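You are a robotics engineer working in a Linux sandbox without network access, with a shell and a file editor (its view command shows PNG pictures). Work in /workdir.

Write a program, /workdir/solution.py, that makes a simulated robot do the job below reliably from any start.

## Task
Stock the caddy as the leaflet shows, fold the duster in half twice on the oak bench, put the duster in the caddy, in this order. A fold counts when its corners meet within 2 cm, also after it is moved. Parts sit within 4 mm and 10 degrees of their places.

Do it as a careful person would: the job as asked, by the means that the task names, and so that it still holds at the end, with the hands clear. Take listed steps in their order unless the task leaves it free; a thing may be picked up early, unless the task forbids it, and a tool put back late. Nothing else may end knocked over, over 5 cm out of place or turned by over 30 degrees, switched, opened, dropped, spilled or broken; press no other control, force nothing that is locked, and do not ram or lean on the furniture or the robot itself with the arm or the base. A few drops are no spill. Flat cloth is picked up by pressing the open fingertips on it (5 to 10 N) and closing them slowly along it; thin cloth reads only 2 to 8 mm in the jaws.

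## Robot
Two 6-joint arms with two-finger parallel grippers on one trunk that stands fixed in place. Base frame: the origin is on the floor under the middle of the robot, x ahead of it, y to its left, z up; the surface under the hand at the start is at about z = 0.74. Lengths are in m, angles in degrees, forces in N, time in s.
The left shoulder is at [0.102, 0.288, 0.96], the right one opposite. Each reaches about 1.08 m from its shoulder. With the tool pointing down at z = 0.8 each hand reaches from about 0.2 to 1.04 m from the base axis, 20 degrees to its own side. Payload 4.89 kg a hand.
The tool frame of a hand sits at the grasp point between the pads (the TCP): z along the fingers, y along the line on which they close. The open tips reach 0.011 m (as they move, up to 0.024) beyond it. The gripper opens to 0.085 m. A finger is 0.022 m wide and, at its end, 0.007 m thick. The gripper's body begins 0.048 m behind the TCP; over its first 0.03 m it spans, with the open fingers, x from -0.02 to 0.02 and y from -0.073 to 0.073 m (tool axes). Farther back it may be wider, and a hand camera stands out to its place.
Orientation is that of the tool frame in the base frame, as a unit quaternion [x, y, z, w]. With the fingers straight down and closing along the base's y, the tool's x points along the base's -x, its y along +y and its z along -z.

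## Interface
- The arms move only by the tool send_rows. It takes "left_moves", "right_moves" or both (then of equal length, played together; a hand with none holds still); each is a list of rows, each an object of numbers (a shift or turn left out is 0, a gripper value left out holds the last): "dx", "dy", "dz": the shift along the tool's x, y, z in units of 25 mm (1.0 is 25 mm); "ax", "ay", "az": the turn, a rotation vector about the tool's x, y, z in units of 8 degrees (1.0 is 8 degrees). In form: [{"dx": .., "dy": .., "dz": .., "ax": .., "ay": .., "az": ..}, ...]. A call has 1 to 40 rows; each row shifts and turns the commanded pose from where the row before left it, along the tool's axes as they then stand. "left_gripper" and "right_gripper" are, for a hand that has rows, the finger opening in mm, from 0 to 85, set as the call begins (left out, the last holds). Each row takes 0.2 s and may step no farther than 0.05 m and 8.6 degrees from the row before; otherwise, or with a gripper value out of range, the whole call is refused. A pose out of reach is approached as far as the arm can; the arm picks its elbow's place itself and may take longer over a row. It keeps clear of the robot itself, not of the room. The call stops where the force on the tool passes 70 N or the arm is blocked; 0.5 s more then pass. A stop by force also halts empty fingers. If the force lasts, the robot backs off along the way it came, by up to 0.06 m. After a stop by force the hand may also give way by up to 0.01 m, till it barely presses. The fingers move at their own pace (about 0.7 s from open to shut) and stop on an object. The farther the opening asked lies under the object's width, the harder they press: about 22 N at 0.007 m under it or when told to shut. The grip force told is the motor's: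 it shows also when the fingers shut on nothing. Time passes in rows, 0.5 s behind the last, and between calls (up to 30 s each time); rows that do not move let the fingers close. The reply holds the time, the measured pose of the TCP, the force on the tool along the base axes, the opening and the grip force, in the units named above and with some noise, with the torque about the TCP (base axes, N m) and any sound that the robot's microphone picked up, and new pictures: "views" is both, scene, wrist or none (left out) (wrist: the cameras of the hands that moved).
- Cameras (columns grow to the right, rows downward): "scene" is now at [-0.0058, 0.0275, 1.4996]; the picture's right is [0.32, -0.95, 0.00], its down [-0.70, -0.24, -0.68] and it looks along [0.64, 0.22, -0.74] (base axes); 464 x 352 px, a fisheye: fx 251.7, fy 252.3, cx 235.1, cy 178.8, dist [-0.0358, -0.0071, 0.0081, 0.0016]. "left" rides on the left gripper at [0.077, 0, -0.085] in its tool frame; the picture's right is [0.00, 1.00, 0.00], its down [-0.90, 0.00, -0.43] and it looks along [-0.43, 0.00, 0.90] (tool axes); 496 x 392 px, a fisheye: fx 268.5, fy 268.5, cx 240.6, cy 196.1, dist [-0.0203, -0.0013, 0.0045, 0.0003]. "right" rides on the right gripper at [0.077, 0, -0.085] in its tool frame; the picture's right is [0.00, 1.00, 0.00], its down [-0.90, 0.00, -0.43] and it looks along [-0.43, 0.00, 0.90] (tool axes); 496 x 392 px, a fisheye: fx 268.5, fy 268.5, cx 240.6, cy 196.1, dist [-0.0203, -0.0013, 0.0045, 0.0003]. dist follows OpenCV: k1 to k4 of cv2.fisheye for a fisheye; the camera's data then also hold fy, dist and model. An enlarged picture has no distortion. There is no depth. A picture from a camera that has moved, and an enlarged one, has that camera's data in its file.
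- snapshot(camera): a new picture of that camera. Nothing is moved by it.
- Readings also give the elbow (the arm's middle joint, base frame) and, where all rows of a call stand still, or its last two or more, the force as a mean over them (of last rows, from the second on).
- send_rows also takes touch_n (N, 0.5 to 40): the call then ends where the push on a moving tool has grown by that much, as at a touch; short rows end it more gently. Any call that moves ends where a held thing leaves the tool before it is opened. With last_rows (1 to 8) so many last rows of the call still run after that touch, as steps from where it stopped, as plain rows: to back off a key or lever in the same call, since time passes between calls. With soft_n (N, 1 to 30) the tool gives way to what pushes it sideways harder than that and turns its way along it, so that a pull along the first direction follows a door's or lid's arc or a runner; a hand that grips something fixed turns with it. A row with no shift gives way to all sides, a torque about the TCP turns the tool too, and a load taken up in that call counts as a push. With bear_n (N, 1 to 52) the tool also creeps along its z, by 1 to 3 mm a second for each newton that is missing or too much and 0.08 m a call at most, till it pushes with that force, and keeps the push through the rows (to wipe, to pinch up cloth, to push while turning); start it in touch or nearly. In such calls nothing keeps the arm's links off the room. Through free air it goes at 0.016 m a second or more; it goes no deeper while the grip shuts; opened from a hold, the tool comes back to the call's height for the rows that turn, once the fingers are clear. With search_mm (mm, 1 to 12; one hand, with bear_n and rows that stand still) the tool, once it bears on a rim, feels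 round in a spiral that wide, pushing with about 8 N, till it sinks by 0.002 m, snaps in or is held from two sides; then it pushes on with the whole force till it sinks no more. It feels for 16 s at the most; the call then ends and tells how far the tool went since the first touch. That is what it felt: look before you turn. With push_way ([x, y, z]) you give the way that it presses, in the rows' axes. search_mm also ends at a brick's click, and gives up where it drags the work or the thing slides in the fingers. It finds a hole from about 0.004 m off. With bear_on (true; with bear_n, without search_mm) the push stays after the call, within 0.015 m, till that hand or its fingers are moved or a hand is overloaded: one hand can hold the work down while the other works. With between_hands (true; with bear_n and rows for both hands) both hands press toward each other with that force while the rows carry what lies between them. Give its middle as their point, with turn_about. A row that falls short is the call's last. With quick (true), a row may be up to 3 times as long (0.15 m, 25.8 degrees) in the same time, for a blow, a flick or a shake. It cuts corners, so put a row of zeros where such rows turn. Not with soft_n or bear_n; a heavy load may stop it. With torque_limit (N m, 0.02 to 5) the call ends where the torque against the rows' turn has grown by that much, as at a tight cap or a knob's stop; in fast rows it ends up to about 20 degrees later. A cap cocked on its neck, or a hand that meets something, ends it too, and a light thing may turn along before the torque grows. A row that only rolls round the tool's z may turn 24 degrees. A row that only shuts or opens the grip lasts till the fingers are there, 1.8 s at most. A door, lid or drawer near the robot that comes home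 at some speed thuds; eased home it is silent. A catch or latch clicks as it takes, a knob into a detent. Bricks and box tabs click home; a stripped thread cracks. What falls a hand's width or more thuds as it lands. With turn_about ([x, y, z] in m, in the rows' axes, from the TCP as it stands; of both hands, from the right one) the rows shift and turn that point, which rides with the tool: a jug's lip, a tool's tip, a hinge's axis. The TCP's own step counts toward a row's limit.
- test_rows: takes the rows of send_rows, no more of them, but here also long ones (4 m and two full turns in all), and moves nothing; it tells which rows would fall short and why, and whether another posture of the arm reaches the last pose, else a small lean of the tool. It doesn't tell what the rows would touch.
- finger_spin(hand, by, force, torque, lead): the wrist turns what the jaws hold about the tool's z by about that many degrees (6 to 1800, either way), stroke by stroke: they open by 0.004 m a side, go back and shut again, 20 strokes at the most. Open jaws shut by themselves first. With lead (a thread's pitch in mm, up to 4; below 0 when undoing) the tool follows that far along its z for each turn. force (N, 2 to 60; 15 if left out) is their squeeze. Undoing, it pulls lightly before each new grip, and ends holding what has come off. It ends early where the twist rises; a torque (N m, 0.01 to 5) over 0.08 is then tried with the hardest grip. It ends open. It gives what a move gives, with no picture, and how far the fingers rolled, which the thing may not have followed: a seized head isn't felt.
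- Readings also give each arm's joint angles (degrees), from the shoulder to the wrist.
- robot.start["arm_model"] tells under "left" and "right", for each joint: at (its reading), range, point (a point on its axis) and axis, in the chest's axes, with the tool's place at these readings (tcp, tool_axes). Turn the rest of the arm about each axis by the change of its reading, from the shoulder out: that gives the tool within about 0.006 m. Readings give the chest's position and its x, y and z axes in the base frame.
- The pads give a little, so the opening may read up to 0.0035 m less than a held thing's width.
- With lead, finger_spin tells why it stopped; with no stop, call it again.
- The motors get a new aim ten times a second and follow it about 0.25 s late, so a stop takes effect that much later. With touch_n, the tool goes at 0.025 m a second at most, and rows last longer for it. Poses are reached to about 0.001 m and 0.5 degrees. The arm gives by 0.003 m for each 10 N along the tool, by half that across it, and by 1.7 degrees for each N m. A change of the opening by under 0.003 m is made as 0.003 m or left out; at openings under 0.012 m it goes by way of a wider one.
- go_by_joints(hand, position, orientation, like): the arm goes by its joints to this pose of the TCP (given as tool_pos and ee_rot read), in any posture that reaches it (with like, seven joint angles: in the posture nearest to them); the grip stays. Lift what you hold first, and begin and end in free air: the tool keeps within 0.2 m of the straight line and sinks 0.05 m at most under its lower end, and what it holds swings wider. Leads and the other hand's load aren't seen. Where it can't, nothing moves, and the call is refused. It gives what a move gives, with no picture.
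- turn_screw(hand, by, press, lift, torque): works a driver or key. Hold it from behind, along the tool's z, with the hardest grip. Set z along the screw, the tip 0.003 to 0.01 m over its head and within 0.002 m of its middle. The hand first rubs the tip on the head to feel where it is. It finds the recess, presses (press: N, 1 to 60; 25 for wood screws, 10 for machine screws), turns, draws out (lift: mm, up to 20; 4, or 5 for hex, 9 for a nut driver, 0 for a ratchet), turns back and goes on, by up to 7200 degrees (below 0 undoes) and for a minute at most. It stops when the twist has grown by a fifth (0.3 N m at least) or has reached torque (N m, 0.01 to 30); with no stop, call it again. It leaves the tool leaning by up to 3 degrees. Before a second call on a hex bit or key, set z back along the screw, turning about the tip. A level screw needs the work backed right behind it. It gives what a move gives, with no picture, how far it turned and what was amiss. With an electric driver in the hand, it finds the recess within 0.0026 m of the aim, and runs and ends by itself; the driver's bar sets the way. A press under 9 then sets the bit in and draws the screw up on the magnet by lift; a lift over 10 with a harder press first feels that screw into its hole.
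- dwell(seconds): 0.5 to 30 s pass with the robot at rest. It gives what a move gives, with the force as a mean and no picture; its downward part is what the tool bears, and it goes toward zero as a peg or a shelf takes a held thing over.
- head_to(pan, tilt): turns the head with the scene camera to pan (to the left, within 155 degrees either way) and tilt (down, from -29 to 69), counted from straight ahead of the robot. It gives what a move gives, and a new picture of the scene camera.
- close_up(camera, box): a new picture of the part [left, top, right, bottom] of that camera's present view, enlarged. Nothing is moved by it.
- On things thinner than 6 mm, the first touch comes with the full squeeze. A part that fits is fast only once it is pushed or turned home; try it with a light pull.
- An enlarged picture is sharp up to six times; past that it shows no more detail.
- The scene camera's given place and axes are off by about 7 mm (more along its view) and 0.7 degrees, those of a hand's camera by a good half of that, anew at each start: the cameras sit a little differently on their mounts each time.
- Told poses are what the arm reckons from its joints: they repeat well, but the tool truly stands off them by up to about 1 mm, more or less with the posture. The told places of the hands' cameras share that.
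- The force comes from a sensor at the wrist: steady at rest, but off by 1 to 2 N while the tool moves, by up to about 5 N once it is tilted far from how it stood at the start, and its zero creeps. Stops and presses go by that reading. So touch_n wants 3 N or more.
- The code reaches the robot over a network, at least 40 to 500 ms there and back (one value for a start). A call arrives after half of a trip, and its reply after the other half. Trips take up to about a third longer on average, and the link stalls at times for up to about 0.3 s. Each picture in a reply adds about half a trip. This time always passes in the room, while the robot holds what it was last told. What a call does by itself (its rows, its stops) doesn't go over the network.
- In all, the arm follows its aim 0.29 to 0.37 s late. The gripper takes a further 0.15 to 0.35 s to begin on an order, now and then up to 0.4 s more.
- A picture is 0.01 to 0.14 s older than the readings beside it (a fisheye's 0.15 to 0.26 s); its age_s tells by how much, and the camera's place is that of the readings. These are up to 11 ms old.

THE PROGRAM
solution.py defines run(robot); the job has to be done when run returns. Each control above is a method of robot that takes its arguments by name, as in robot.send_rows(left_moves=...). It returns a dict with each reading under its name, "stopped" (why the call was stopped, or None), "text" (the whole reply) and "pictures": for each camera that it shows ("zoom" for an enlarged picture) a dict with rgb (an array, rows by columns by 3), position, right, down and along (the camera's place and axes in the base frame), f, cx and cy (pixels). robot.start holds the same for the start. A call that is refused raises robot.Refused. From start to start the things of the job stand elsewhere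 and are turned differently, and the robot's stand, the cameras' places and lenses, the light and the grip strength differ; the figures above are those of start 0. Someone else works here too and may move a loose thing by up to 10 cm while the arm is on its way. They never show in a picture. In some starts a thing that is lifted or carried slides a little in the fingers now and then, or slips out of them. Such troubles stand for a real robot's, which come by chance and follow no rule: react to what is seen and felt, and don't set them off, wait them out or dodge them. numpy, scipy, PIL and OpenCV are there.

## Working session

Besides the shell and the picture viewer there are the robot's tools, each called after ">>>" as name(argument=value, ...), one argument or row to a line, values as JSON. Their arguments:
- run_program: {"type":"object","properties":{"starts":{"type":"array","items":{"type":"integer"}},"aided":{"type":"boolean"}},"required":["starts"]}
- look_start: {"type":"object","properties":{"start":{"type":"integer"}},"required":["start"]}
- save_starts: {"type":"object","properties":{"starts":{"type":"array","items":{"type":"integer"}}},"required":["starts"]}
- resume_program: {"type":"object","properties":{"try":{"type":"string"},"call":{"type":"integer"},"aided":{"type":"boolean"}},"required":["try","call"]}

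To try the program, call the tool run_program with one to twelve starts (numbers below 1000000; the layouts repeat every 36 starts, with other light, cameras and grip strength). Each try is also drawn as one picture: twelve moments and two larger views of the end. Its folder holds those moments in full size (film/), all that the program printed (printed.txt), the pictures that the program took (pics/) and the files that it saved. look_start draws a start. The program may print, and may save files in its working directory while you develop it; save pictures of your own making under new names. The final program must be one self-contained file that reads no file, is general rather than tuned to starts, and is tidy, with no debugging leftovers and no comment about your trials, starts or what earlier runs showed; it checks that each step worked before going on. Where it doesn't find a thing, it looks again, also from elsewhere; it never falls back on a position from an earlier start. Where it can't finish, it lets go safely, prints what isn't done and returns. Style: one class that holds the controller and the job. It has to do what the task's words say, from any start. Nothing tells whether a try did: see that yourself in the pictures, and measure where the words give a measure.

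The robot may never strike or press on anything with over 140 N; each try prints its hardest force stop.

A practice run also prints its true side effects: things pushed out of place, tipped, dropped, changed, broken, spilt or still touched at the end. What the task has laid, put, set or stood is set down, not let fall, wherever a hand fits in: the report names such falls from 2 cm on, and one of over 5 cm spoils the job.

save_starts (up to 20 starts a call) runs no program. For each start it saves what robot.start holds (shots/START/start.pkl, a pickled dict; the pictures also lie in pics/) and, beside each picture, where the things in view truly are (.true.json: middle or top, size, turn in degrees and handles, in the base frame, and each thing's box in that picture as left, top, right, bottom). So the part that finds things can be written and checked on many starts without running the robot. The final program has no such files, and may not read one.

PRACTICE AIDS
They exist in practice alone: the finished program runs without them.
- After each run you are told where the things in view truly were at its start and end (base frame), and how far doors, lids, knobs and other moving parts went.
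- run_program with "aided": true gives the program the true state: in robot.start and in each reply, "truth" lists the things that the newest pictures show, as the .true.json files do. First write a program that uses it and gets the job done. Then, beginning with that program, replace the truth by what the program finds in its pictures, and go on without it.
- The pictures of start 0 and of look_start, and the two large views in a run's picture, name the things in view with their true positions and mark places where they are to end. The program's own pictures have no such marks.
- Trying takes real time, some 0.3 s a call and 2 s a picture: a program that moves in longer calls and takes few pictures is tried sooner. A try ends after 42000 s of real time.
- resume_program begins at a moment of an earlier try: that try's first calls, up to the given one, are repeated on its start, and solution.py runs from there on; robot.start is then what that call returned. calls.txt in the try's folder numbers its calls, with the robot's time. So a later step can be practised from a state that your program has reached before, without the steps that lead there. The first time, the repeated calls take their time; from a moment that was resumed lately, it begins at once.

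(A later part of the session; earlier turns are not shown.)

View /tmp/m1.png

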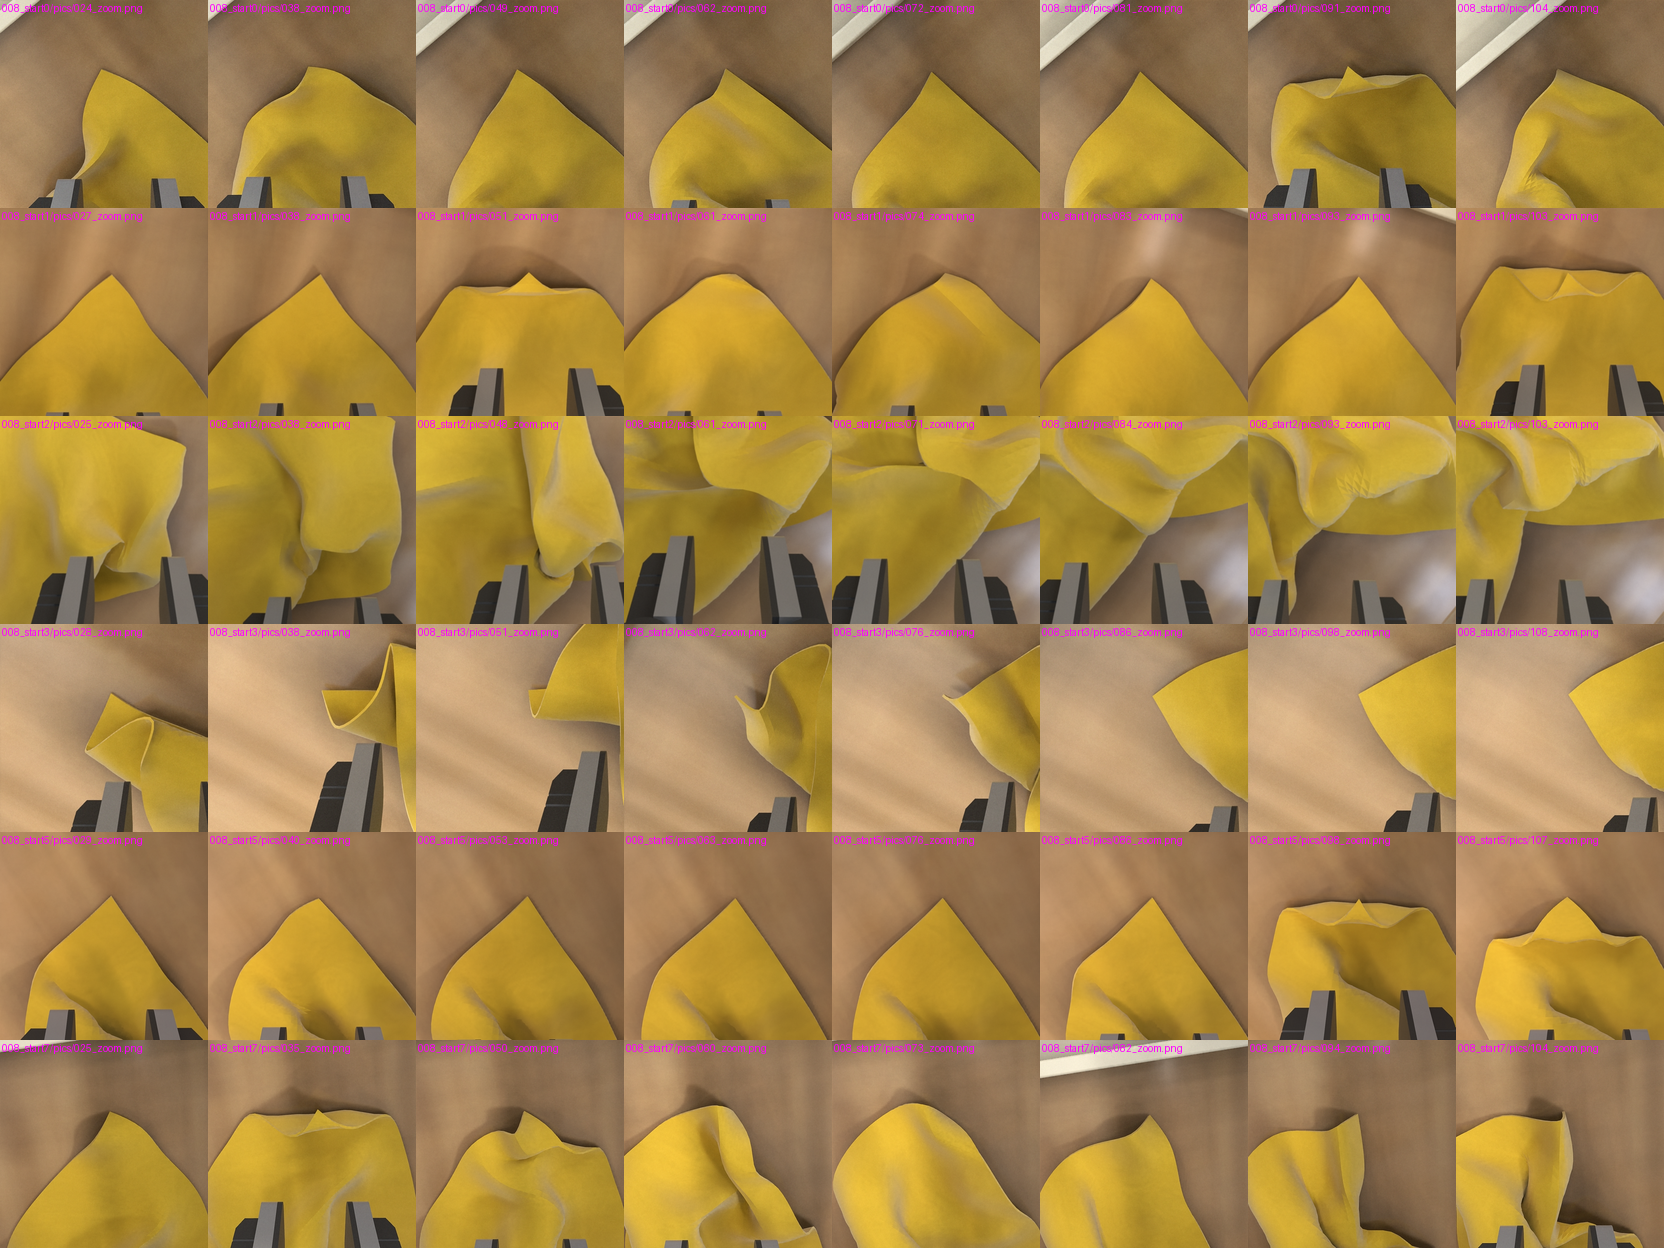

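```bash
cd /workdir; ls; ls dev; ls runs | tail -20
```

```text
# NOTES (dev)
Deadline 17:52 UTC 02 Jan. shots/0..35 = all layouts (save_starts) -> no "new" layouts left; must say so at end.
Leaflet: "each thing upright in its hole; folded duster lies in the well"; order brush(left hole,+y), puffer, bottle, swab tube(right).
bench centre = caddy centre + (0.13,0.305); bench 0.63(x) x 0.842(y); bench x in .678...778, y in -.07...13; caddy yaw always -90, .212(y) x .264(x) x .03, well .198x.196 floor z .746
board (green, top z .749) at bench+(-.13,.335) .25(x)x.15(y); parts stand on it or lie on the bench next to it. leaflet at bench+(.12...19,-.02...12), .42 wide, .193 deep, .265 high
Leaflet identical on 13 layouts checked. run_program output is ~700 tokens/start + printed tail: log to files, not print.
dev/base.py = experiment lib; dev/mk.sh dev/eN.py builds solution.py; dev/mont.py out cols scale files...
Sim speed: ~1x real when cloth untouched, ~4x slower once cloth is touched. Pinch (open 45, touch, bear_n 7, close in steps) works; TCP z ~0.7654 closed, width .0024 on a corner.
Hanging by corner: kite, flaps inward, adjacent corners near axis.
__pycache__
dev
pics
runs
shots
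solution.py
start0
base.py
c2.py
cl.py
col.py
e1.py
e2.py
e3.py
e4.py
e5.py
e6.py
lay.py
mk.sh
mont.py
summ.py
summ2.py
007_start0
007_start1
007_start11
007_start20
007_start22
007_start4
007_start5
007_start7
008_start0
008_start1
008_start2
008_start3
008_start5
008_start7
009_start0
009_start23
009_start26
009_start30
009_start31
009_start5
```

```bash
cd /workdir; cat dev/base.py; cat dev/c2.py; cat dev/e6.py; cat dev/mont.py dev/mk.sh
```

```text
import numpy as np, cv2, time, pickle
from scipy.spatial.transform import Rotation as Rot, Slerp
from PIL import Image
np.set_printoptions(precision=4,suppress=True,linewidth=200)
HANDS=('left','right')
def unit(v):
    v=np.asarray(v,float); return v/np.linalg.norm(v)
def down(yaw=0.,lean=0.,roll=0.):
    """Tool pointing down, turned by yaw about z; lean>0 swings the fingertips toward the tool's -x (away from camera)."""
    return Rot.from_euler('z',yaw,degrees=True)*Rot.from_quat([0,1,0,0])*Rot.from_euler('y',-lean,degrees=True)*Rot.from_euler('x',roll,degrees=True)
def frame(z,x):
    z=unit(z); x=unit(np.asarray(x,float)-np.dot(x,z)*z)
    return Rot.from_matrix(np.c_[x,np.cross(z,x),z])
class View:
    def __init__(s,p):
        s.rgb=p.get('rgb'); s.pos=np.array(p['position'],float)
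        s.R=Rot.from_matrix(np.c_[p['right'],p['down'],p['along']]).as_matrix()
        s.f=np.array([p['f'],p.get('fy',p['f'])]); s.c=np.array([p['cx'],p['cy']]); s.dist=p.get('dist')
    def project(s,P):
        q=(np.asarray(P,float)-s.pos)@s.R
        if s.dist is None: return q[...,:2]/q[...,2:]*s.f+s.c
        r=np.hypot(q[...,0],q[...,1])+1e-12; t=np.arctan2(r,q[...,2]); k=s.dist
        d=t*(1+t*t*(k[0]+t*t*(k[1]+t*t*(k[2]+t*t*k[3]))))
        return q[...,:2]*(d/r)[...,None]*s.f+s.c
    def rays(s,px):
        m=(np.asarray(px,float)-s.c)/s.f
        if s.dist is None: q=np.concatenate([m,np.ones_like(m[...,:1])],-1)
        else:
            d=np.hypot(m[...,0],m[...,1])+1e-12; t=d.copy(); k=s.dist
            for _ in range(8): t=d/(1+t*t*(k[0]+t*t*(k[1]+t*t*(k[2]+t*t*k[3]))))
            q=np.concatenate([m*(np.sin(t)/d)[...,None],np.cos(t)[...,None]],-1)
        q=q@s.R.T
        return q/np.linalg.norm(q,axis=-1,keepdims=True)
    def on_plane(s,px,z):
        d=s.rays(px); return s.pos+d*((z-s.pos[2])/d[...,2:])
class Bot:
    def __init__(s,robot):
        s.robot=robot; s.last=robot.start; s.full={}; s.t0=time.time(); s.take(robot.start)
    def take(s,r):
        if 'left_tool_pos' in r: s.last=r
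        for c,p in r.get('pictures',{}).items():
            if c!='zoom': s.full[c]=View(p)
        if r.get('truth') is not None: s.truth=r['truth']
        return r
    def T(s,name,top=False):
        for t in s.truth:
            if t['name']==name and ('top' in t)==top: return t
    def pos(s,h): return np.array(s.last[h+'_tool_pos'],float)
    def rot(s,h): return Rot.from_quat(s.last[h+'_ee_rot'])
    def force(s,h): return np.array(s.last[h+'_wrist_force'],float)
    def width(s,h): return s.last[h+'_grip_width']
    def say(s,tag,h=None):
        o=f"{tag}: t={s.last['time_s']} real={time.time()-s.t0:.0f} stop={s.last.get('stopped')}"
        for k in ([h] if h else HANDS): o+=f" | {k[0]} {s.pos(k)} F{s.force(k)} w{s.width(k)} g{s.last[k+'_gripper_force']}"
        print(o,flush=True)
    def rows(s,paths,step=0.04,turn=8.,still=0):
        """paths: hand -> list of (pos,rot) waypoints, equal length"""
        out={h:[] for h in paths}; cur={h:(s.pos(h),s.rot(h)) for h in paths}
        for i in range(len(next(iter(paths.values())))):
            tgt={h:(cur[h][0] if paths[h][i][0] is None else np.array(paths[h][i][0],float),cur[h][1] if paths[h][i][1] is None else paths[h][i][1]) for h in paths}
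            n=max(max(np.linalg.norm(tgt[h][0]-cur[h][0])/step,np.degrees((cur[h][1].inv()*tgt[h][1]).magnitude())/turn) for h in paths)
            n=max(1,int(np.ceil(n-1e-6)))
            for h in paths:
                p,R=cur[h]; dp=(tgt[h][0]-p)/n; w=(R.inv()*tgt[h][1]).as_rotvec()/n
                for k in range(n):
                    d=R.inv().apply(dp)/0.025; a=np.degrees(w)/8
                    out[h].append(dict(zip(('dx','dy','dz','ax','ay','az'),map(float,(*d,*a)))))
                    R=R*Rot.from_rotvec(w)
                cur[h]=tgt[h]
        for h in paths: out[h]+=[{'dx':0.0}]*still
        return out
    def go(s,paths,step=0.04,turn=8.,grip=None,still=0,views=None,**kw):
        rows=s.rows(paths,step,turn,still); n=len(next(iter(rows.values())))
        for i in range(0,n,40):
            a={h+'_moves':r[i:i+40] for h,r in rows.items()}
            if grip is not None and i==0:
                for h in rows:
                    g=grip.get(h) if isinstance(grip,dict) else grip
                    if g is not None: a[h+'_gripper']=float(g)
            if views and i+40>=n: a['views']=views
            r=s.take(s.robot.send_rows(**a,**kw))
            if r['stopped']: break
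        return r
    def move(s,h,p=None,R=None,**kw): return s.go({h:[(p,R)]},**kw)
    def hold(s,hs,n,**kw):
        hs=[hs] if isinstance(hs,str) else hs
        a={h+'_moves':[{'dx':0.0}]*n for h in hs}
        g=kw.pop('grip',None)
        if g is not None:
            for h in hs: a[h+'_gripper']=float(g)
        return s.take(s.robot.send_rows(**a,**kw))
    def snap(s,c):
        s.take(s.robot.snapshot(camera=c)); return s.full[c]
    def camnow(s,c):
        if c=='scene': return s.full[c]
        v=s.full[c]; w=View.__new__(View); w.__dict__.update(v.__dict__)
        R=s.rot(c); w.pos=s.pos(c)+R.apply([0.077,0,-0.085])
        w.R=R.as_matrix()@np.c_[[0,1,0],[-0.903,0,-0.4297],[-0.4297,0,0.903]]
        return w
    def zoom(s,c,P,r):
        v=s.camnow(c); P=np.asarray(P,float); m=v.project(P); h=r/np.linalg.norm(P-v.pos)*v.f[0]
        H,W=v.rgb.shape[:2]
        box=[int(max(0,m[0]-h)),int(max(0,m[1]-h)),int(min(W,m[0]+h)),int(min(H,m[1]+h))]
        r=s.take(s.robot.close_up(camera=c,box=box)); return View(r['pictures']['zoom'])
    def look(s,P):
        d=np.asarray(P,float)-[0,0,1.5]
        s.take(s.robot.head_to(pan=float(np.degrees(np.arctan2(d[1],d[0]))),tilt=float(np.degrees(np.arctan2(-d[2],np.hypot(d[0],d[1]))))))
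    def cloth(s,tag=''):
        t=s.T('duster')
        if t is None: print(tag,'no duster'); return None
        C=np.array(t['own_corners']); e=[np.linalg.norm(C[i]-C[(i+1)%4]) for i in range(4)]
        print(tag,'corners',C.tolist(),'open',t['lies_open'],'top',t['top_z'],'sides',np.round(e,3),flush=True); return C
import builtins
_log=open('log.txt','w')
def print(*a,**k): builtins.print(*a,file=_log,flush=True)
def layout(robot):
    p=np.array(robot.start['left_tool_pos']); return LAY[min(LAY,key=lambda k:np.linalg.norm(p-k))]
ZT=0.74; R0=Rot.from_quat([0,1,0,0]); MID={'left':-20,'right':20}
def ortho(v,c,half=0.3,res=0.001,z=0.741):
    n=int(2*half/res); k=(np.arange(n)-n/2+0.5)*res
    P=np.stack(np.broadcast_arrays((c[0]-k)[:,None],(c[1]-k)[None,:],z),-1)
    px=v.project(P).astype(np.float32)
    return cv2.remap(v.rgb,px[...,0],px[...,1],cv2.INTER_CUBIC),P
def yellow(rgb):
    L=np.log(cv2.GaussianBlur(rgb.astype(np.float32),(0,0),1)+8)
    return (L[...,1]-L[...,2]>0.56)&(L[...,0]-L[...,1]<0.4)&(L[...,0]-L[...,1]>0.03)
def outline(img,P):
    m=cv2.morphologyEx(yellow(img).astype(np.uint8),cv2.MORPH_CLOSE,np.ones((3,3)))
    c=max(cv2.findContours(m,cv2.RETR_EXTERNAL,cv2.CHAIN_APPROX_NONE)[0],key=cv2.contourArea)[:,0]
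    return P[c[:,1],c[:,0],:2],cv2.contourArea(c)*1e-6
def yawof(u): return np.degrees(np.arctan2(u[1],u[0]))
def dirof(a): return np.array([np.cos(np.radians(a)),np.sin(np.radians(a))])
def wrap(a,mid=0,span=360): return (a-mid+span/2)%span-span/2+mid
def P3(p,z): return np.array([p[0],p[1],z])
def pose(p,yaw,tilt=(0,0)): return np.array([*p,yaw,*tilt],float)
def rot_of(q): return Rot.from_rotvec(np.radians([-q[5],q[4],0]))*Rot.from_euler('z',q[3],degrees=True)*R0
class Cl(Bot):
    k=0
    def setup(s):
        s.B=np.array(s.T('caddy')['centre'])+[0.13,0.305,-0.015]; s.W=s.B+[-0.15,0.02,0]
    def q(s,h):
        R=s.rot(h); up=-R.apply([0,0,1]); a=np.degrees(np.arccos(np.clip(up[2],-1,1))); t=up[:2]/(np.hypot(*up[:2])+1e-9)*a
        x=(Rot.from_rotvec(np.radians([-t[1],t[0],0])).inv()*R).apply([-1,0,0]); j=s.last[h+'_joint angles']
        return pose(s.pos(h),wrap(yawof(x),(j[6]-j[0])*(1 if h=='left' else -1)),t)
    def dense(s,paths,step,turn):
        cur={h:s.q(h) for h in paths}; out={h:[] for h in paths}
        for i in range(len(next(iter(paths.values())))):
            d={h:np.asarray(paths[h][i])-cur[h] for h in paths}
            n=max(1,int(np.ceil(max(max(np.linalg.norm(v[:3])/step,(abs(v[3])+np.hypot(*v[4:]))/turn) for v in d.values())-1e-6)))
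            for h in paths:
                out[h]+=[(lambda q:(q[:3],rot_of(q)))(cur[h]+d[h]*(k+1)/n) for k in range(n)]; cur[h]=cur[h]+d[h]
        return out
    def fly(s,paths,step=0.045,turn=8.,**kw):
        r=s.go(s.dense(paths,step,turn),step=1,turn=30,**kw)
        if r['stopped']: print('STOP',r['stopped'])
        for h in paths:
            e=np.linalg.norm(s.pos(h)-paths[h][-1][:3])
            if e>0.008: print('SHORT',h,round(e,3),r['text'][:300].replace('\n',' '))
        return r
    def up(s,h,dz): return s.q(h)+[0,0,dz,0,0,0]
    def park(s,h): return pose(s.W+[-0.02,0.33 if h=='left' else -0.33,0.27],0)
    def top(s,h,tag,c=None,z=1.03):
        c=s.W if c is None else c
        s.fly({h:[pose(P3(c,z)+[0.03,0,0],0,(15,0))]},views='wrist',grip=85)
        img,P=ortho(s.full[h],s.W); C=s.cloth(tag); out,a=outline(img,P); print('  area',round(a,4))
        im=img.copy()
        for i,p in enumerate(C if C is not None else []):
            cv2.circle(im,(int(300-(p[1]-s.W[1])*1000),int(300-(p[0]-s.W[0])*1000)),5,(255,0,0),1)
        s.k+=1; Image.fromarray(im[50:550,30:570]).save(f'o{s.k:02d}_{tag}.png')
        return out,C
    def press(s,g,w,steps=(0,),f=7):
        """g: hand -> pose (z ignored)"""
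        def at(q,z): q=q.copy(); q[2]=z; return q
        dz=np.interp(w,[0,45,65,85],[0,0.001,0.005,0.013])
        s.fly({h:[at(s.q(h),max(s.pos(h)[2],0.84)),at(q,0.84),at(q,0.775-dz)] for h,q in g.items()},grip=w)
        s.fly({h:[at(q,0.7645-dz)] for h,q in g.items()},step=0.004,bear_n=f,still=1)
        for x in steps: s.hold(list(g),3,grip=x,bear_n=f)
        print('pinched',{h:(s.width(h),s.pos(h)[2]) for h in g})
    def nip(s,h,p,u,final,bite=0.027,gap=0.008):
        """pose for closing along u; final = direction of the inner finger later on"""
        turn=wrap(final-yawof(u)); yaw=wrap(yawof(u)+90+turn/2,MID[h],180)-turn/2
        return pose(P3(p[:2]+u*(bite-gap)/2,0),yaw),yaw+turn
    def inward(s,out,c,r=0.035):
        o=out[np.argmin(np.hypot(*(out-c[:2]).T))]; return unit(out[np.hypot(*(out-o).T)<r].mean(0)-o)
    def err(s,tag):
        C=s.cloth(tag); D=np.linalg.norm(C[:,None]-C,axis=2)
        print('ERR',tag,np.round(np.sort(D[np.triu_indices(4,1)])*1000),'z',np.round((C[:,2]-0.74)*1000)); return C
    def sweep(s,dirs,w=30,d=0.04):
        s.hold(list(dirs),2,grip=w)
        s.fly({h:[s.q(h)+[*(u*d),0,0,0,0],s.q(h)+[*(u*(d+0.01)),0.06,0,0,0]] for h,u in dirs.items()},step=0.015)
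    def pair(s,c,D,yl,yr,a=0):
        v=P3(dirof(90+a)*D/2,0); return {'left':pose(s.W+c+v,yl),'right':pose(s.W+c-v,yr)}
    def both(s,L,**kw): return s.fly({h:[q[h] for q in L] for h in HANDS},**kw)
    def hang(s,D,yl,yr,H,x=-0.14):
        ql,qr=s.q('left'),s.q('right'); m=(ql+qr)[:3]/2-s.W; a=wrap(yawof(ql-qr)-90); d=np.linalg.norm((ql-qr)[:2]); L=[]
        for t,z in ((0,0.12),(1/3,0.2),(2/3,H-0.04),(1,H)):
            L.append(s.pair(P3(m*(1-t)+t*np.array([x,0,0]),z),min(D,d)*(1-t)+D*t,ql[3]*(1-t)+yl*t,qr[3]*(1-t)+yr*t,a*(1-t)))
        s.both(L,still=2,views='scene'); s.say('hang'); s.cloth('hang'); s.zoom('scene',s.W+[x,0,H-0.15],0.25)
    def flatten(s,L=0.31):
        W=s.W
        C=s.cloth('start'); m=np.array(s.T('duster')['centre']); c=C[1]; u=unit((m-c)[:2])
        s.fly({'right':[s.park('right')]})
        q,yl=s.nip('left',c,u,-110); s.press({'left':q},35)
        s.fly({'left':[s.up('left',0.1),pose(W+[-0.07,-0.11,0.47],yl),pose(W+[-0.06,-0.09,0.39],yl),pose(W+[0.05,0.2,0.13],yl)]})
        out,C=s.top('right','kite',W+[0,-0.1,0])
        c=C[3]; k=np.argmin(np.hypot(*(out-c[:2]).T)); o=np.roll(out,-k,0); cand=[]
        for side in (o,o[::-1]):
            d=np.hypot(*(side-side[0]).T); j=np.argmax(d>0.085); j0=np.argmax(d>0.06); j1=np.argmax(d>0.11)
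            t=unit(side[j1]-side[j0]); n=np.array([-t[1],t[0]]); n*=np.sign(n@(out.mean(0)-side[j]))
            e=unit(side[j1]-side[0]); cand.append((np.abs((side[:j1]-side[0])@[-e[1],e[0]]).max(),side[j],n))
        _,p,u=min(cand,key=lambda x:x[0]); print('edge',[round(x[0],4) for x in cand],p,u)
        chord=yawof(s.pos('left')[:2]-p)
        q,yr=s.nip('right',p,u,yawof(u)+wrap(90-chord)); s.press({'right':q},35)
        yl=s.q('left')[3]+wrap(90-chord); D=0.325
        s.hang(D,yl,yr,0.31,-0.10)
        s.both([s.pair([-0.09,0,0.24],D,yl,yr),s.pair([0.135,0,0.035],D,yl,yr)],step=0.04)
        s.hold('right',2,grip=30); s.fly({'right':[s.up('right',0.1)],'left':[s.q('left')+[-0.015,-0.015,0.01,0,0,0]]})
        out,C=s.top('right','tent',W+[0,-0.08,0])
        i=min((0,2),key=lambda i:C[i,0]-C[i,1]); u=s.inward(out,C[i])
        q,yr=s.nip('right',C[i],u,yawof(u)+wrap(180-yawof(u),150)); s.press({'right':q},35)
        return u
def run(robot):
    s=Cl(robot); s.setup(); W=s.W; n=layout(robot); s.look(W+[0,0,0.05]); L=0.31
    u=s.flatten()
    # the sheet turns so that the edge runs along y; the inner finger ends on the robot's side or opposite
    yr=s.q('right')[3]; yl=s.q('left')[3]
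    e=yawof(s.pos('left')-s.pos('right')); ur=yawof(u)+wrap(90-e); print('ur',ur)
    turn=wrap(90-e)+wrap((0 if abs(wrap(ur))<90 else 180)-ur); yr+=turn; fr=wrap(yawof(u)+turn); print('fr',fr,'yr',yr,'yl',yl)
    D=0.27; best=None
    for y in (-90,90):
        s.hang(D,y,yr,0.36)
        C=s.cloth('hang'); sc=np.linalg.norm(C[np.argsort(C[:,2])[0]]-C[np.argsort(C[:,2])[1]]); print('HANG',y,sc)
        if best is None or sc>best[0]: best=(sc,y)
        if sc>0.28: break
        s.hang=lambda D,y,yr,H: (s.both([s.pair([-0.14,0,H],D,y,yr)],still=2,views='scene'),s.zoom('scene',s.W+[-0.14,0,H-0.15],0.25))
    yl=best[1]
    s.both([s.pair([-0.14,0,0.36],D,yl,yr),s.pair([-0.135,0,0.29],D,yl,yr),s.pair([0.02,0,0.14],D,yl+20,yr-20),s.pair([0.145,0,0.03],D,yl+45,yr-45)],step=0.04,views='scene')
    C=s.cloth('laid'); s.zoom('scene',W,0.25)
    if n%2==0:
        nearc=C[np.argsort(C[:,0])[:2]]; tl,tr=nearc[np.argsort(-nearc[:,1])]
        pl,pr=s.pos('left'),s.pos('right')
        el,er=P3(tl[:2]+[0.017,-0.017],0.769),P3(tr[:2]+[0.017,0.017],0.769)
        s.both([{'left':pose(pl*(1-t)+el*t+[0,0,z],yl+45-90*t),'right':pose(pr*(1-t)+er*t+[0,0,z],yr-45+90*t)} for t,z in ((0.25,0.07),(0.5,0.105),(0.75,0.07),(0.93,0.02),(1,0))],step=0.025,views='scene')
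        s.err('held1')
        s.sweep({'left':dirof(135),'right':dirof(-135)})
    else:
        s.fly({h:[s.up(h,-0.002)] for h in HANDS})
        s.sweep({'left':dirof(45),'right':dirof(-45)},d=0.035)
        s.fly({'left':[s.park('left')]})
        out,C=s.top('right','flat'); o=np.argsort(-C[:,1]); ml,mr=C[o[:2]].mean(0),C[o[2:]].mean(0); a=yawof(ml-mr)-90; v=unit(ml-mr)
        s.press({'left':pose(ml-v*0.016,-90+a),'right':pose(mr+v*0.016,90+a)},60,steps=(45,30,15,0))
        D=np.linalg.norm(ml-mr)-0.034
        s.hang(D,-90,90,0.2,-0.1)
        s.both([s.pair([-0.095,0,0.155],D,-90,90),s.pair([0.06,0,0.03],D,-90,90)],step=0.02)
        s.hold(HANDS,2,grip=20); s.fly({h:[s.up(h,0.07)] for h in HANDS},step=0.02)
    s.fly({'left':[s.park('left')]})
    out,C=s.top('right','fold1'); C=s.err('fold1')
    o=np.argsort(-C[:,1]); cl=C[o[:2]].mean(0); cr=C[o[2:]].mean(0)
    s.zoom('right',cl,0.05); s.zoom('right',cr,0.05)
    v=unit(cl-cr); a=yawof(v)-90; m=(cl+cr)/2+P3(dirof(a)*0.075,0)
    s.press({'right':pose(m,a)},70,steps=(55,40,25,0))
    s.fly({'right':[s.up('right',0.2)]},step=0.025,views='scene'); s.err('hang2'); s.zoom('scene',s.pos('right')-[0,0,0.1],0.15)
    q=s.q('right')
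    s.fly({'right':[q+[0,0.005,-0.06,0,0,0],q+[0,0.15,-0.19,0,0,0]]},step=0.02)
    s.hold('right',2,grip=24); s.fly({'right':[s.up('right',0.07)]},step=0.02)
    out,C=s.top('right','fold2'); C=s.err('fold2'); s.zoom('right',C.mean(0),0.05)
    s.say('end')
import sys
from PIL import Image, ImageDraw
def mont(files,out,cols,scale=1.0,labels=None):
    ims=[Image.open(f).convert('RGB') if isinstance(f,str) else Image.fromarray(f) for f in files]
    ims=[i.resize((int(i.width*scale),int(i.height*scale)),Image.LANCZOS) for i in ims]
    w=max(i.width for i in ims);h=max(i.height for i in ims)
    rows=(len(ims)+cols-1)//cols
    M=Image.new('RGB',(w*cols,h*rows))
    d=ImageDraw.Draw(M)
    for k,i in enumerate(ims):
        M.paste(i,((k%cols)*w,(k//cols)*h))
        lab=labels[k] if labels else (files[k][-28:] if isinstance(files[k],str) else str(k))
        d.text(((k%cols)*w+2,(k//cols)*h+2),lab,fill=(255,0,255))
    M.save(out)
if __name__=='__main__':
    mont(sys.argv[4:],sys.argv[1],int(sys.argv[2]),float(sys.argv[3]))
#!/bin/bash
cd /workdir; cat dev/base.py "$@" > solution.py; python3 -m py_compile solution.py
```

```bash
cd /workdir; ls runs/009_start0 runs/009_start0/pics; python3 dev/mont.py /tmp/m.png 4 0.7 $(ls runs/009_start*/o01*.png runs/009_start*/o02*.png | sort); cat runs/009_start0/log.txt | cut -c1-260
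```

```text
runs/009_start0:
calls.txt
film
film.png
log.txt
o01_kite.png
o02_tent.png
o03_fold1.png
o04_fold2.png
pics
printed.txt
solution.py

runs/009_start0/pics:
000_left.json
000_left.png
000_right.json
000_right.png
000_scene.json
000_scene.png
001_scene.json
001_scene.png
009_right.json
009_right.png
014_scene.json
014_scene.png
015_zoom.json
015_zoom.png
020_right.json
020_right.png
026_scene.json
026_scene.png
027_zoom.json
027_zoom.png
028_scene.json
028_scene.png
029_zoom.json
029_zoom.png
030_scene.json
030_scene.png
031_zoom.json
031_zoom.png
032_scene.json
032_scene.png
037_right.json
037_right.png
038_zoom.json
038_zoom.png
039_zoom.json
039_zoom.png
049_scene.json
049_scene.png
050_zoom.json
050_zoom.png
055_right.json
055_right.png
056_zoom.json
056_zoom.png
start corners [[0.581, 0.111, 0.741], [0.549, 0.187, 0.741], [0.624, 0.12, 0.776], [0.659, 0.075, 0.741]] open 0.21 top 0.791 sides [0.082 0.106 0.067 0.086]
pinched {'left': (0.0068, np.float64(0.7666))}
kite corners [[0.436, 0.167, 0.741], [0.577, 0.301, 0.844], [0.528, 0.116, 0.741], [0.444, 0.009, 0.742]] open 0.53 top 0.851 sides [0.22  0.217 0.136 0.158]
  area 0.0656
edge [np.float64(0.0057), np.float64(0.0131)] [ 0.5315 -0.0005] [-0.04    0.9992]
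pinched {'right': (0.0, np.float64(0.7654))}
hang: t=28.3 real=102 stop=None | l [0.4278 0.2612 1.0495] F[ 0.1  0.3 -0.1] w0.0024 g21.9 | r [ 0.4273 -0.0625  1.0482] F[-0.2 -0.2 -0.7] w0.0 g16.5
hang corners [[0.408, 0.277, 0.745], [0.428, 0.261, 1.027], [0.418, 0.286, 0.759], [0.512, 0.086, 0.742]] open 0.31 top 1.033 sides [0.283 0.269 0.222 0.217]
tent corners [[0.388, 0.324, 0.741], [0.649, 0.249, 0.762], [0.479, 0.272, 0.741], [0.556, 0.091, 0.742]] open 0.43 top 0.784 sides [0.272 0.173 0.197 0.287]
  area 0.0438
SHORT right 0.218 time_s: 39.2 left_tool_pos: [0.6486, 0.2489, 0.7849] left_ee_rot: [0.098, 0.995, 0.0, 0.001] left_wrist_force: [1.0, 1.7, 0.4] left_torque: [-0.25, 0.14, 0.0] left_grip_width: 0.0024 left_gripper_force: 21.8 left_joint angles: [3.6, 33.2, 0.0
SHORT right 0.222 time_s: 41.1 left_tool_pos: [0.6487, 0.2488, 0.7849] left_ee_rot: [0.098, 0.995, 0.0, 0.001] left_wrist_force: [0.8, 1.4, 0.5] left_torque: [-0.2, 0.11, 0.0] left_grip_width: 0.0024 left_gripper_force: 22.0 left_joint angles: [3.6, 33.2, 0.0,
pinched {'right': (0.0, np.float64(0.9163))}
ur 18.132623059179757
fr 0.0 yr 72.67979198522585 yl -11.250120181395932
hang: t=47.1 real=185 stop=None | l [0.3884 0.2343 1.1007] F[0.4 0.6 0.1] w0.0024 g21.5 | r [ 0.3875 -0.0347  1.0995] F[ 0.   0.2 -0.3] w0.0 g17.9
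hang corners [[0.439, 0.279, 0.806], [0.389, 0.233, 1.078], [0.285, 0.245, 0.826], [0.412, 0.156, 0.742]] open 0.15 top 1.084 sides [0.28  0.273 0.176 0.141]
hang corners [[0.441, 0.273, 0.807], [0.389, 0.233, 1.078], [0.279, 0.239, 0.827], [0.412, 0.156, 0.742]] open 0.14 top 1.084 sides [0.279 0.274 0.178 0.137]
HANG -90 0.13694889557787612
hang corners [[0.349, 0.186, 0.806], [0.388, 0.233, 1.077], [0.503, 0.297, 0.828], [0.442, 0.239, 0.742]] open 0.15 top 1.084 sides [0.278 0.282 0.12  0.125]
HANG 90 0.12471567664090995
laid corners [[0.464, 0.313, 0.741], [0.673, 0.236, 0.747], [0.432, 0.108, 0.741], [0.444, 0.199, 0.742]] open 0.47 top 0.781 sides [0.223 0.273 0.092 0.116]
STOP stopped in row 16 (left hand): the arm was blocked (hand on the other arm); the commanded pose is now the measured one
SHORT left 0.06 time_s: 65.1 left_tool_pos: [0.4961, 0.1949, 0.8155] left_ee_rot: [0.867, 0.498, -0.011, 0.017] left_wrist_force: [0.5, 1.3, -1.0] left_torque: [-0.12, 0.01, 0.01] left_grip_width: 0.0024 left_gripper_force: 21.9 left_joint angles: [10.3, 17.4,
SHORT right 0.068 time_s: 65.1 left_tool_pos: [0.4961, 0.1949, 0.8155] left_ee_rot: [0.867, 0.498, -0.011, 0.017] left_wrist_force: [0.5, 1.3, -1.0] left_torque: [-0.12, 0.01, 0.01] left_grip_width: 0.0024 left_gripper_force: 21.9 left_joint angles: [10.3, 17.
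held1 corners [[0.464, 0.314, 0.741], [0.496, 0.192, 0.792], [0.43, 0.106, 0.741], [0.444, 0.199, 0.742]] open 0.36 top 0.8 sides [0.136 0.12  0.094 0.117]
ERR held1 [ 72.  94. 117. 120. 136. 211.] z [ 1. 52.  1.  2.]
fold1 corners [[0.464, 0.314, 0.741], [0.487, 0.191, 0.789], [0.43, 0.106, 0.741], [0.444, 0.199, 0.742]] open 0.36 top 0.789 sides [0.134 0.113 0.094 0.117]
  area 0.0345
fold1 corners [[0.464, 0.314, 0.741], [0.487, 0.191, 0.789], [0.43, 0.106, 0.741], [0.444, 0.199, 0.742]] open 0.36 top 0.789 sides [0.134 0.113 0.094 0.117]
ERR fold1 [ 64.  94. 113. 117. 134. 211.] z [ 1. 49.  1.  2.]
pinched {'right': (0.0053, np.float64(0.7664))}
hang2 corners [[0.533, 0.264, 0.786], [0.512, 0.195, 0.965], [0.541, 0.142, 0.854], [0.501, 0.183, 0.741]] open 0.13 top 0.978 sides [0.193 0.126 0.127 0.098]
ERR hang2 [ 98. 126. 127. 140. 193. 225.] z [ 46. 225. 114.   1.]
SHORT right 0.042 time_s: 98.3 left_tool_pos: [0.5076, 0.4296, 1.0099] left_ee_rot: [0.002, 1.0, -0.001, 0.003] left_wrist_force: [-0.6, 0.6, -0.3] left_torque: [-0.1, -0.13, -0.01] left_grip_width: 0.0304 left_gripper_force: 0.0 left_joint angles: [-18.8, -5.
SHORT right 0.067 time_s: 100.9 left_tool_pos: [0.5076, 0.4296, 1.0099] left_ee_rot: [0.002, 1.0, -0.001, 0.003] left_wrist_force: [-0.6, 0.9, -0.1] left_torque: [-0.15, -0.12, -0.02] left_grip_width: 0.0304 left_gripper_force: 0.1 left_joint angles: [-18.8, -
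fold2 corners [[0.528, 0.279, 0.741], [0.532, 0.303, 0.806], [0.517, 0.208, 0.741], [0.491, 0.188, 0.742]] open 0.2 top 0.815 sides [0.069 0.116 0.033 0.098]
  area 0.0222
fold2 corners [[0.528, 0.279, 0.741], [0.532, 0.303, 0.806], [0.517, 0.208, 0.741], [0.491, 0.188, 0.742]] open 0.2 top 0.815 sides [0.069 0.116 0.033 0.098]
ERR fold2 [ 33.  69.  72.  98. 116. 138.] z [ 1. 66.  1.  2.]
end: t=103.2 real=413 stop=None | l [0.5077 0.4295 1.0099] F[ 0.7 -0.6  0. ] w0.0304 g0.1 | r [0.5578 0.0998 1.0297] F[-0.1 -0.7  0.5] w0.0852 g0.1
```

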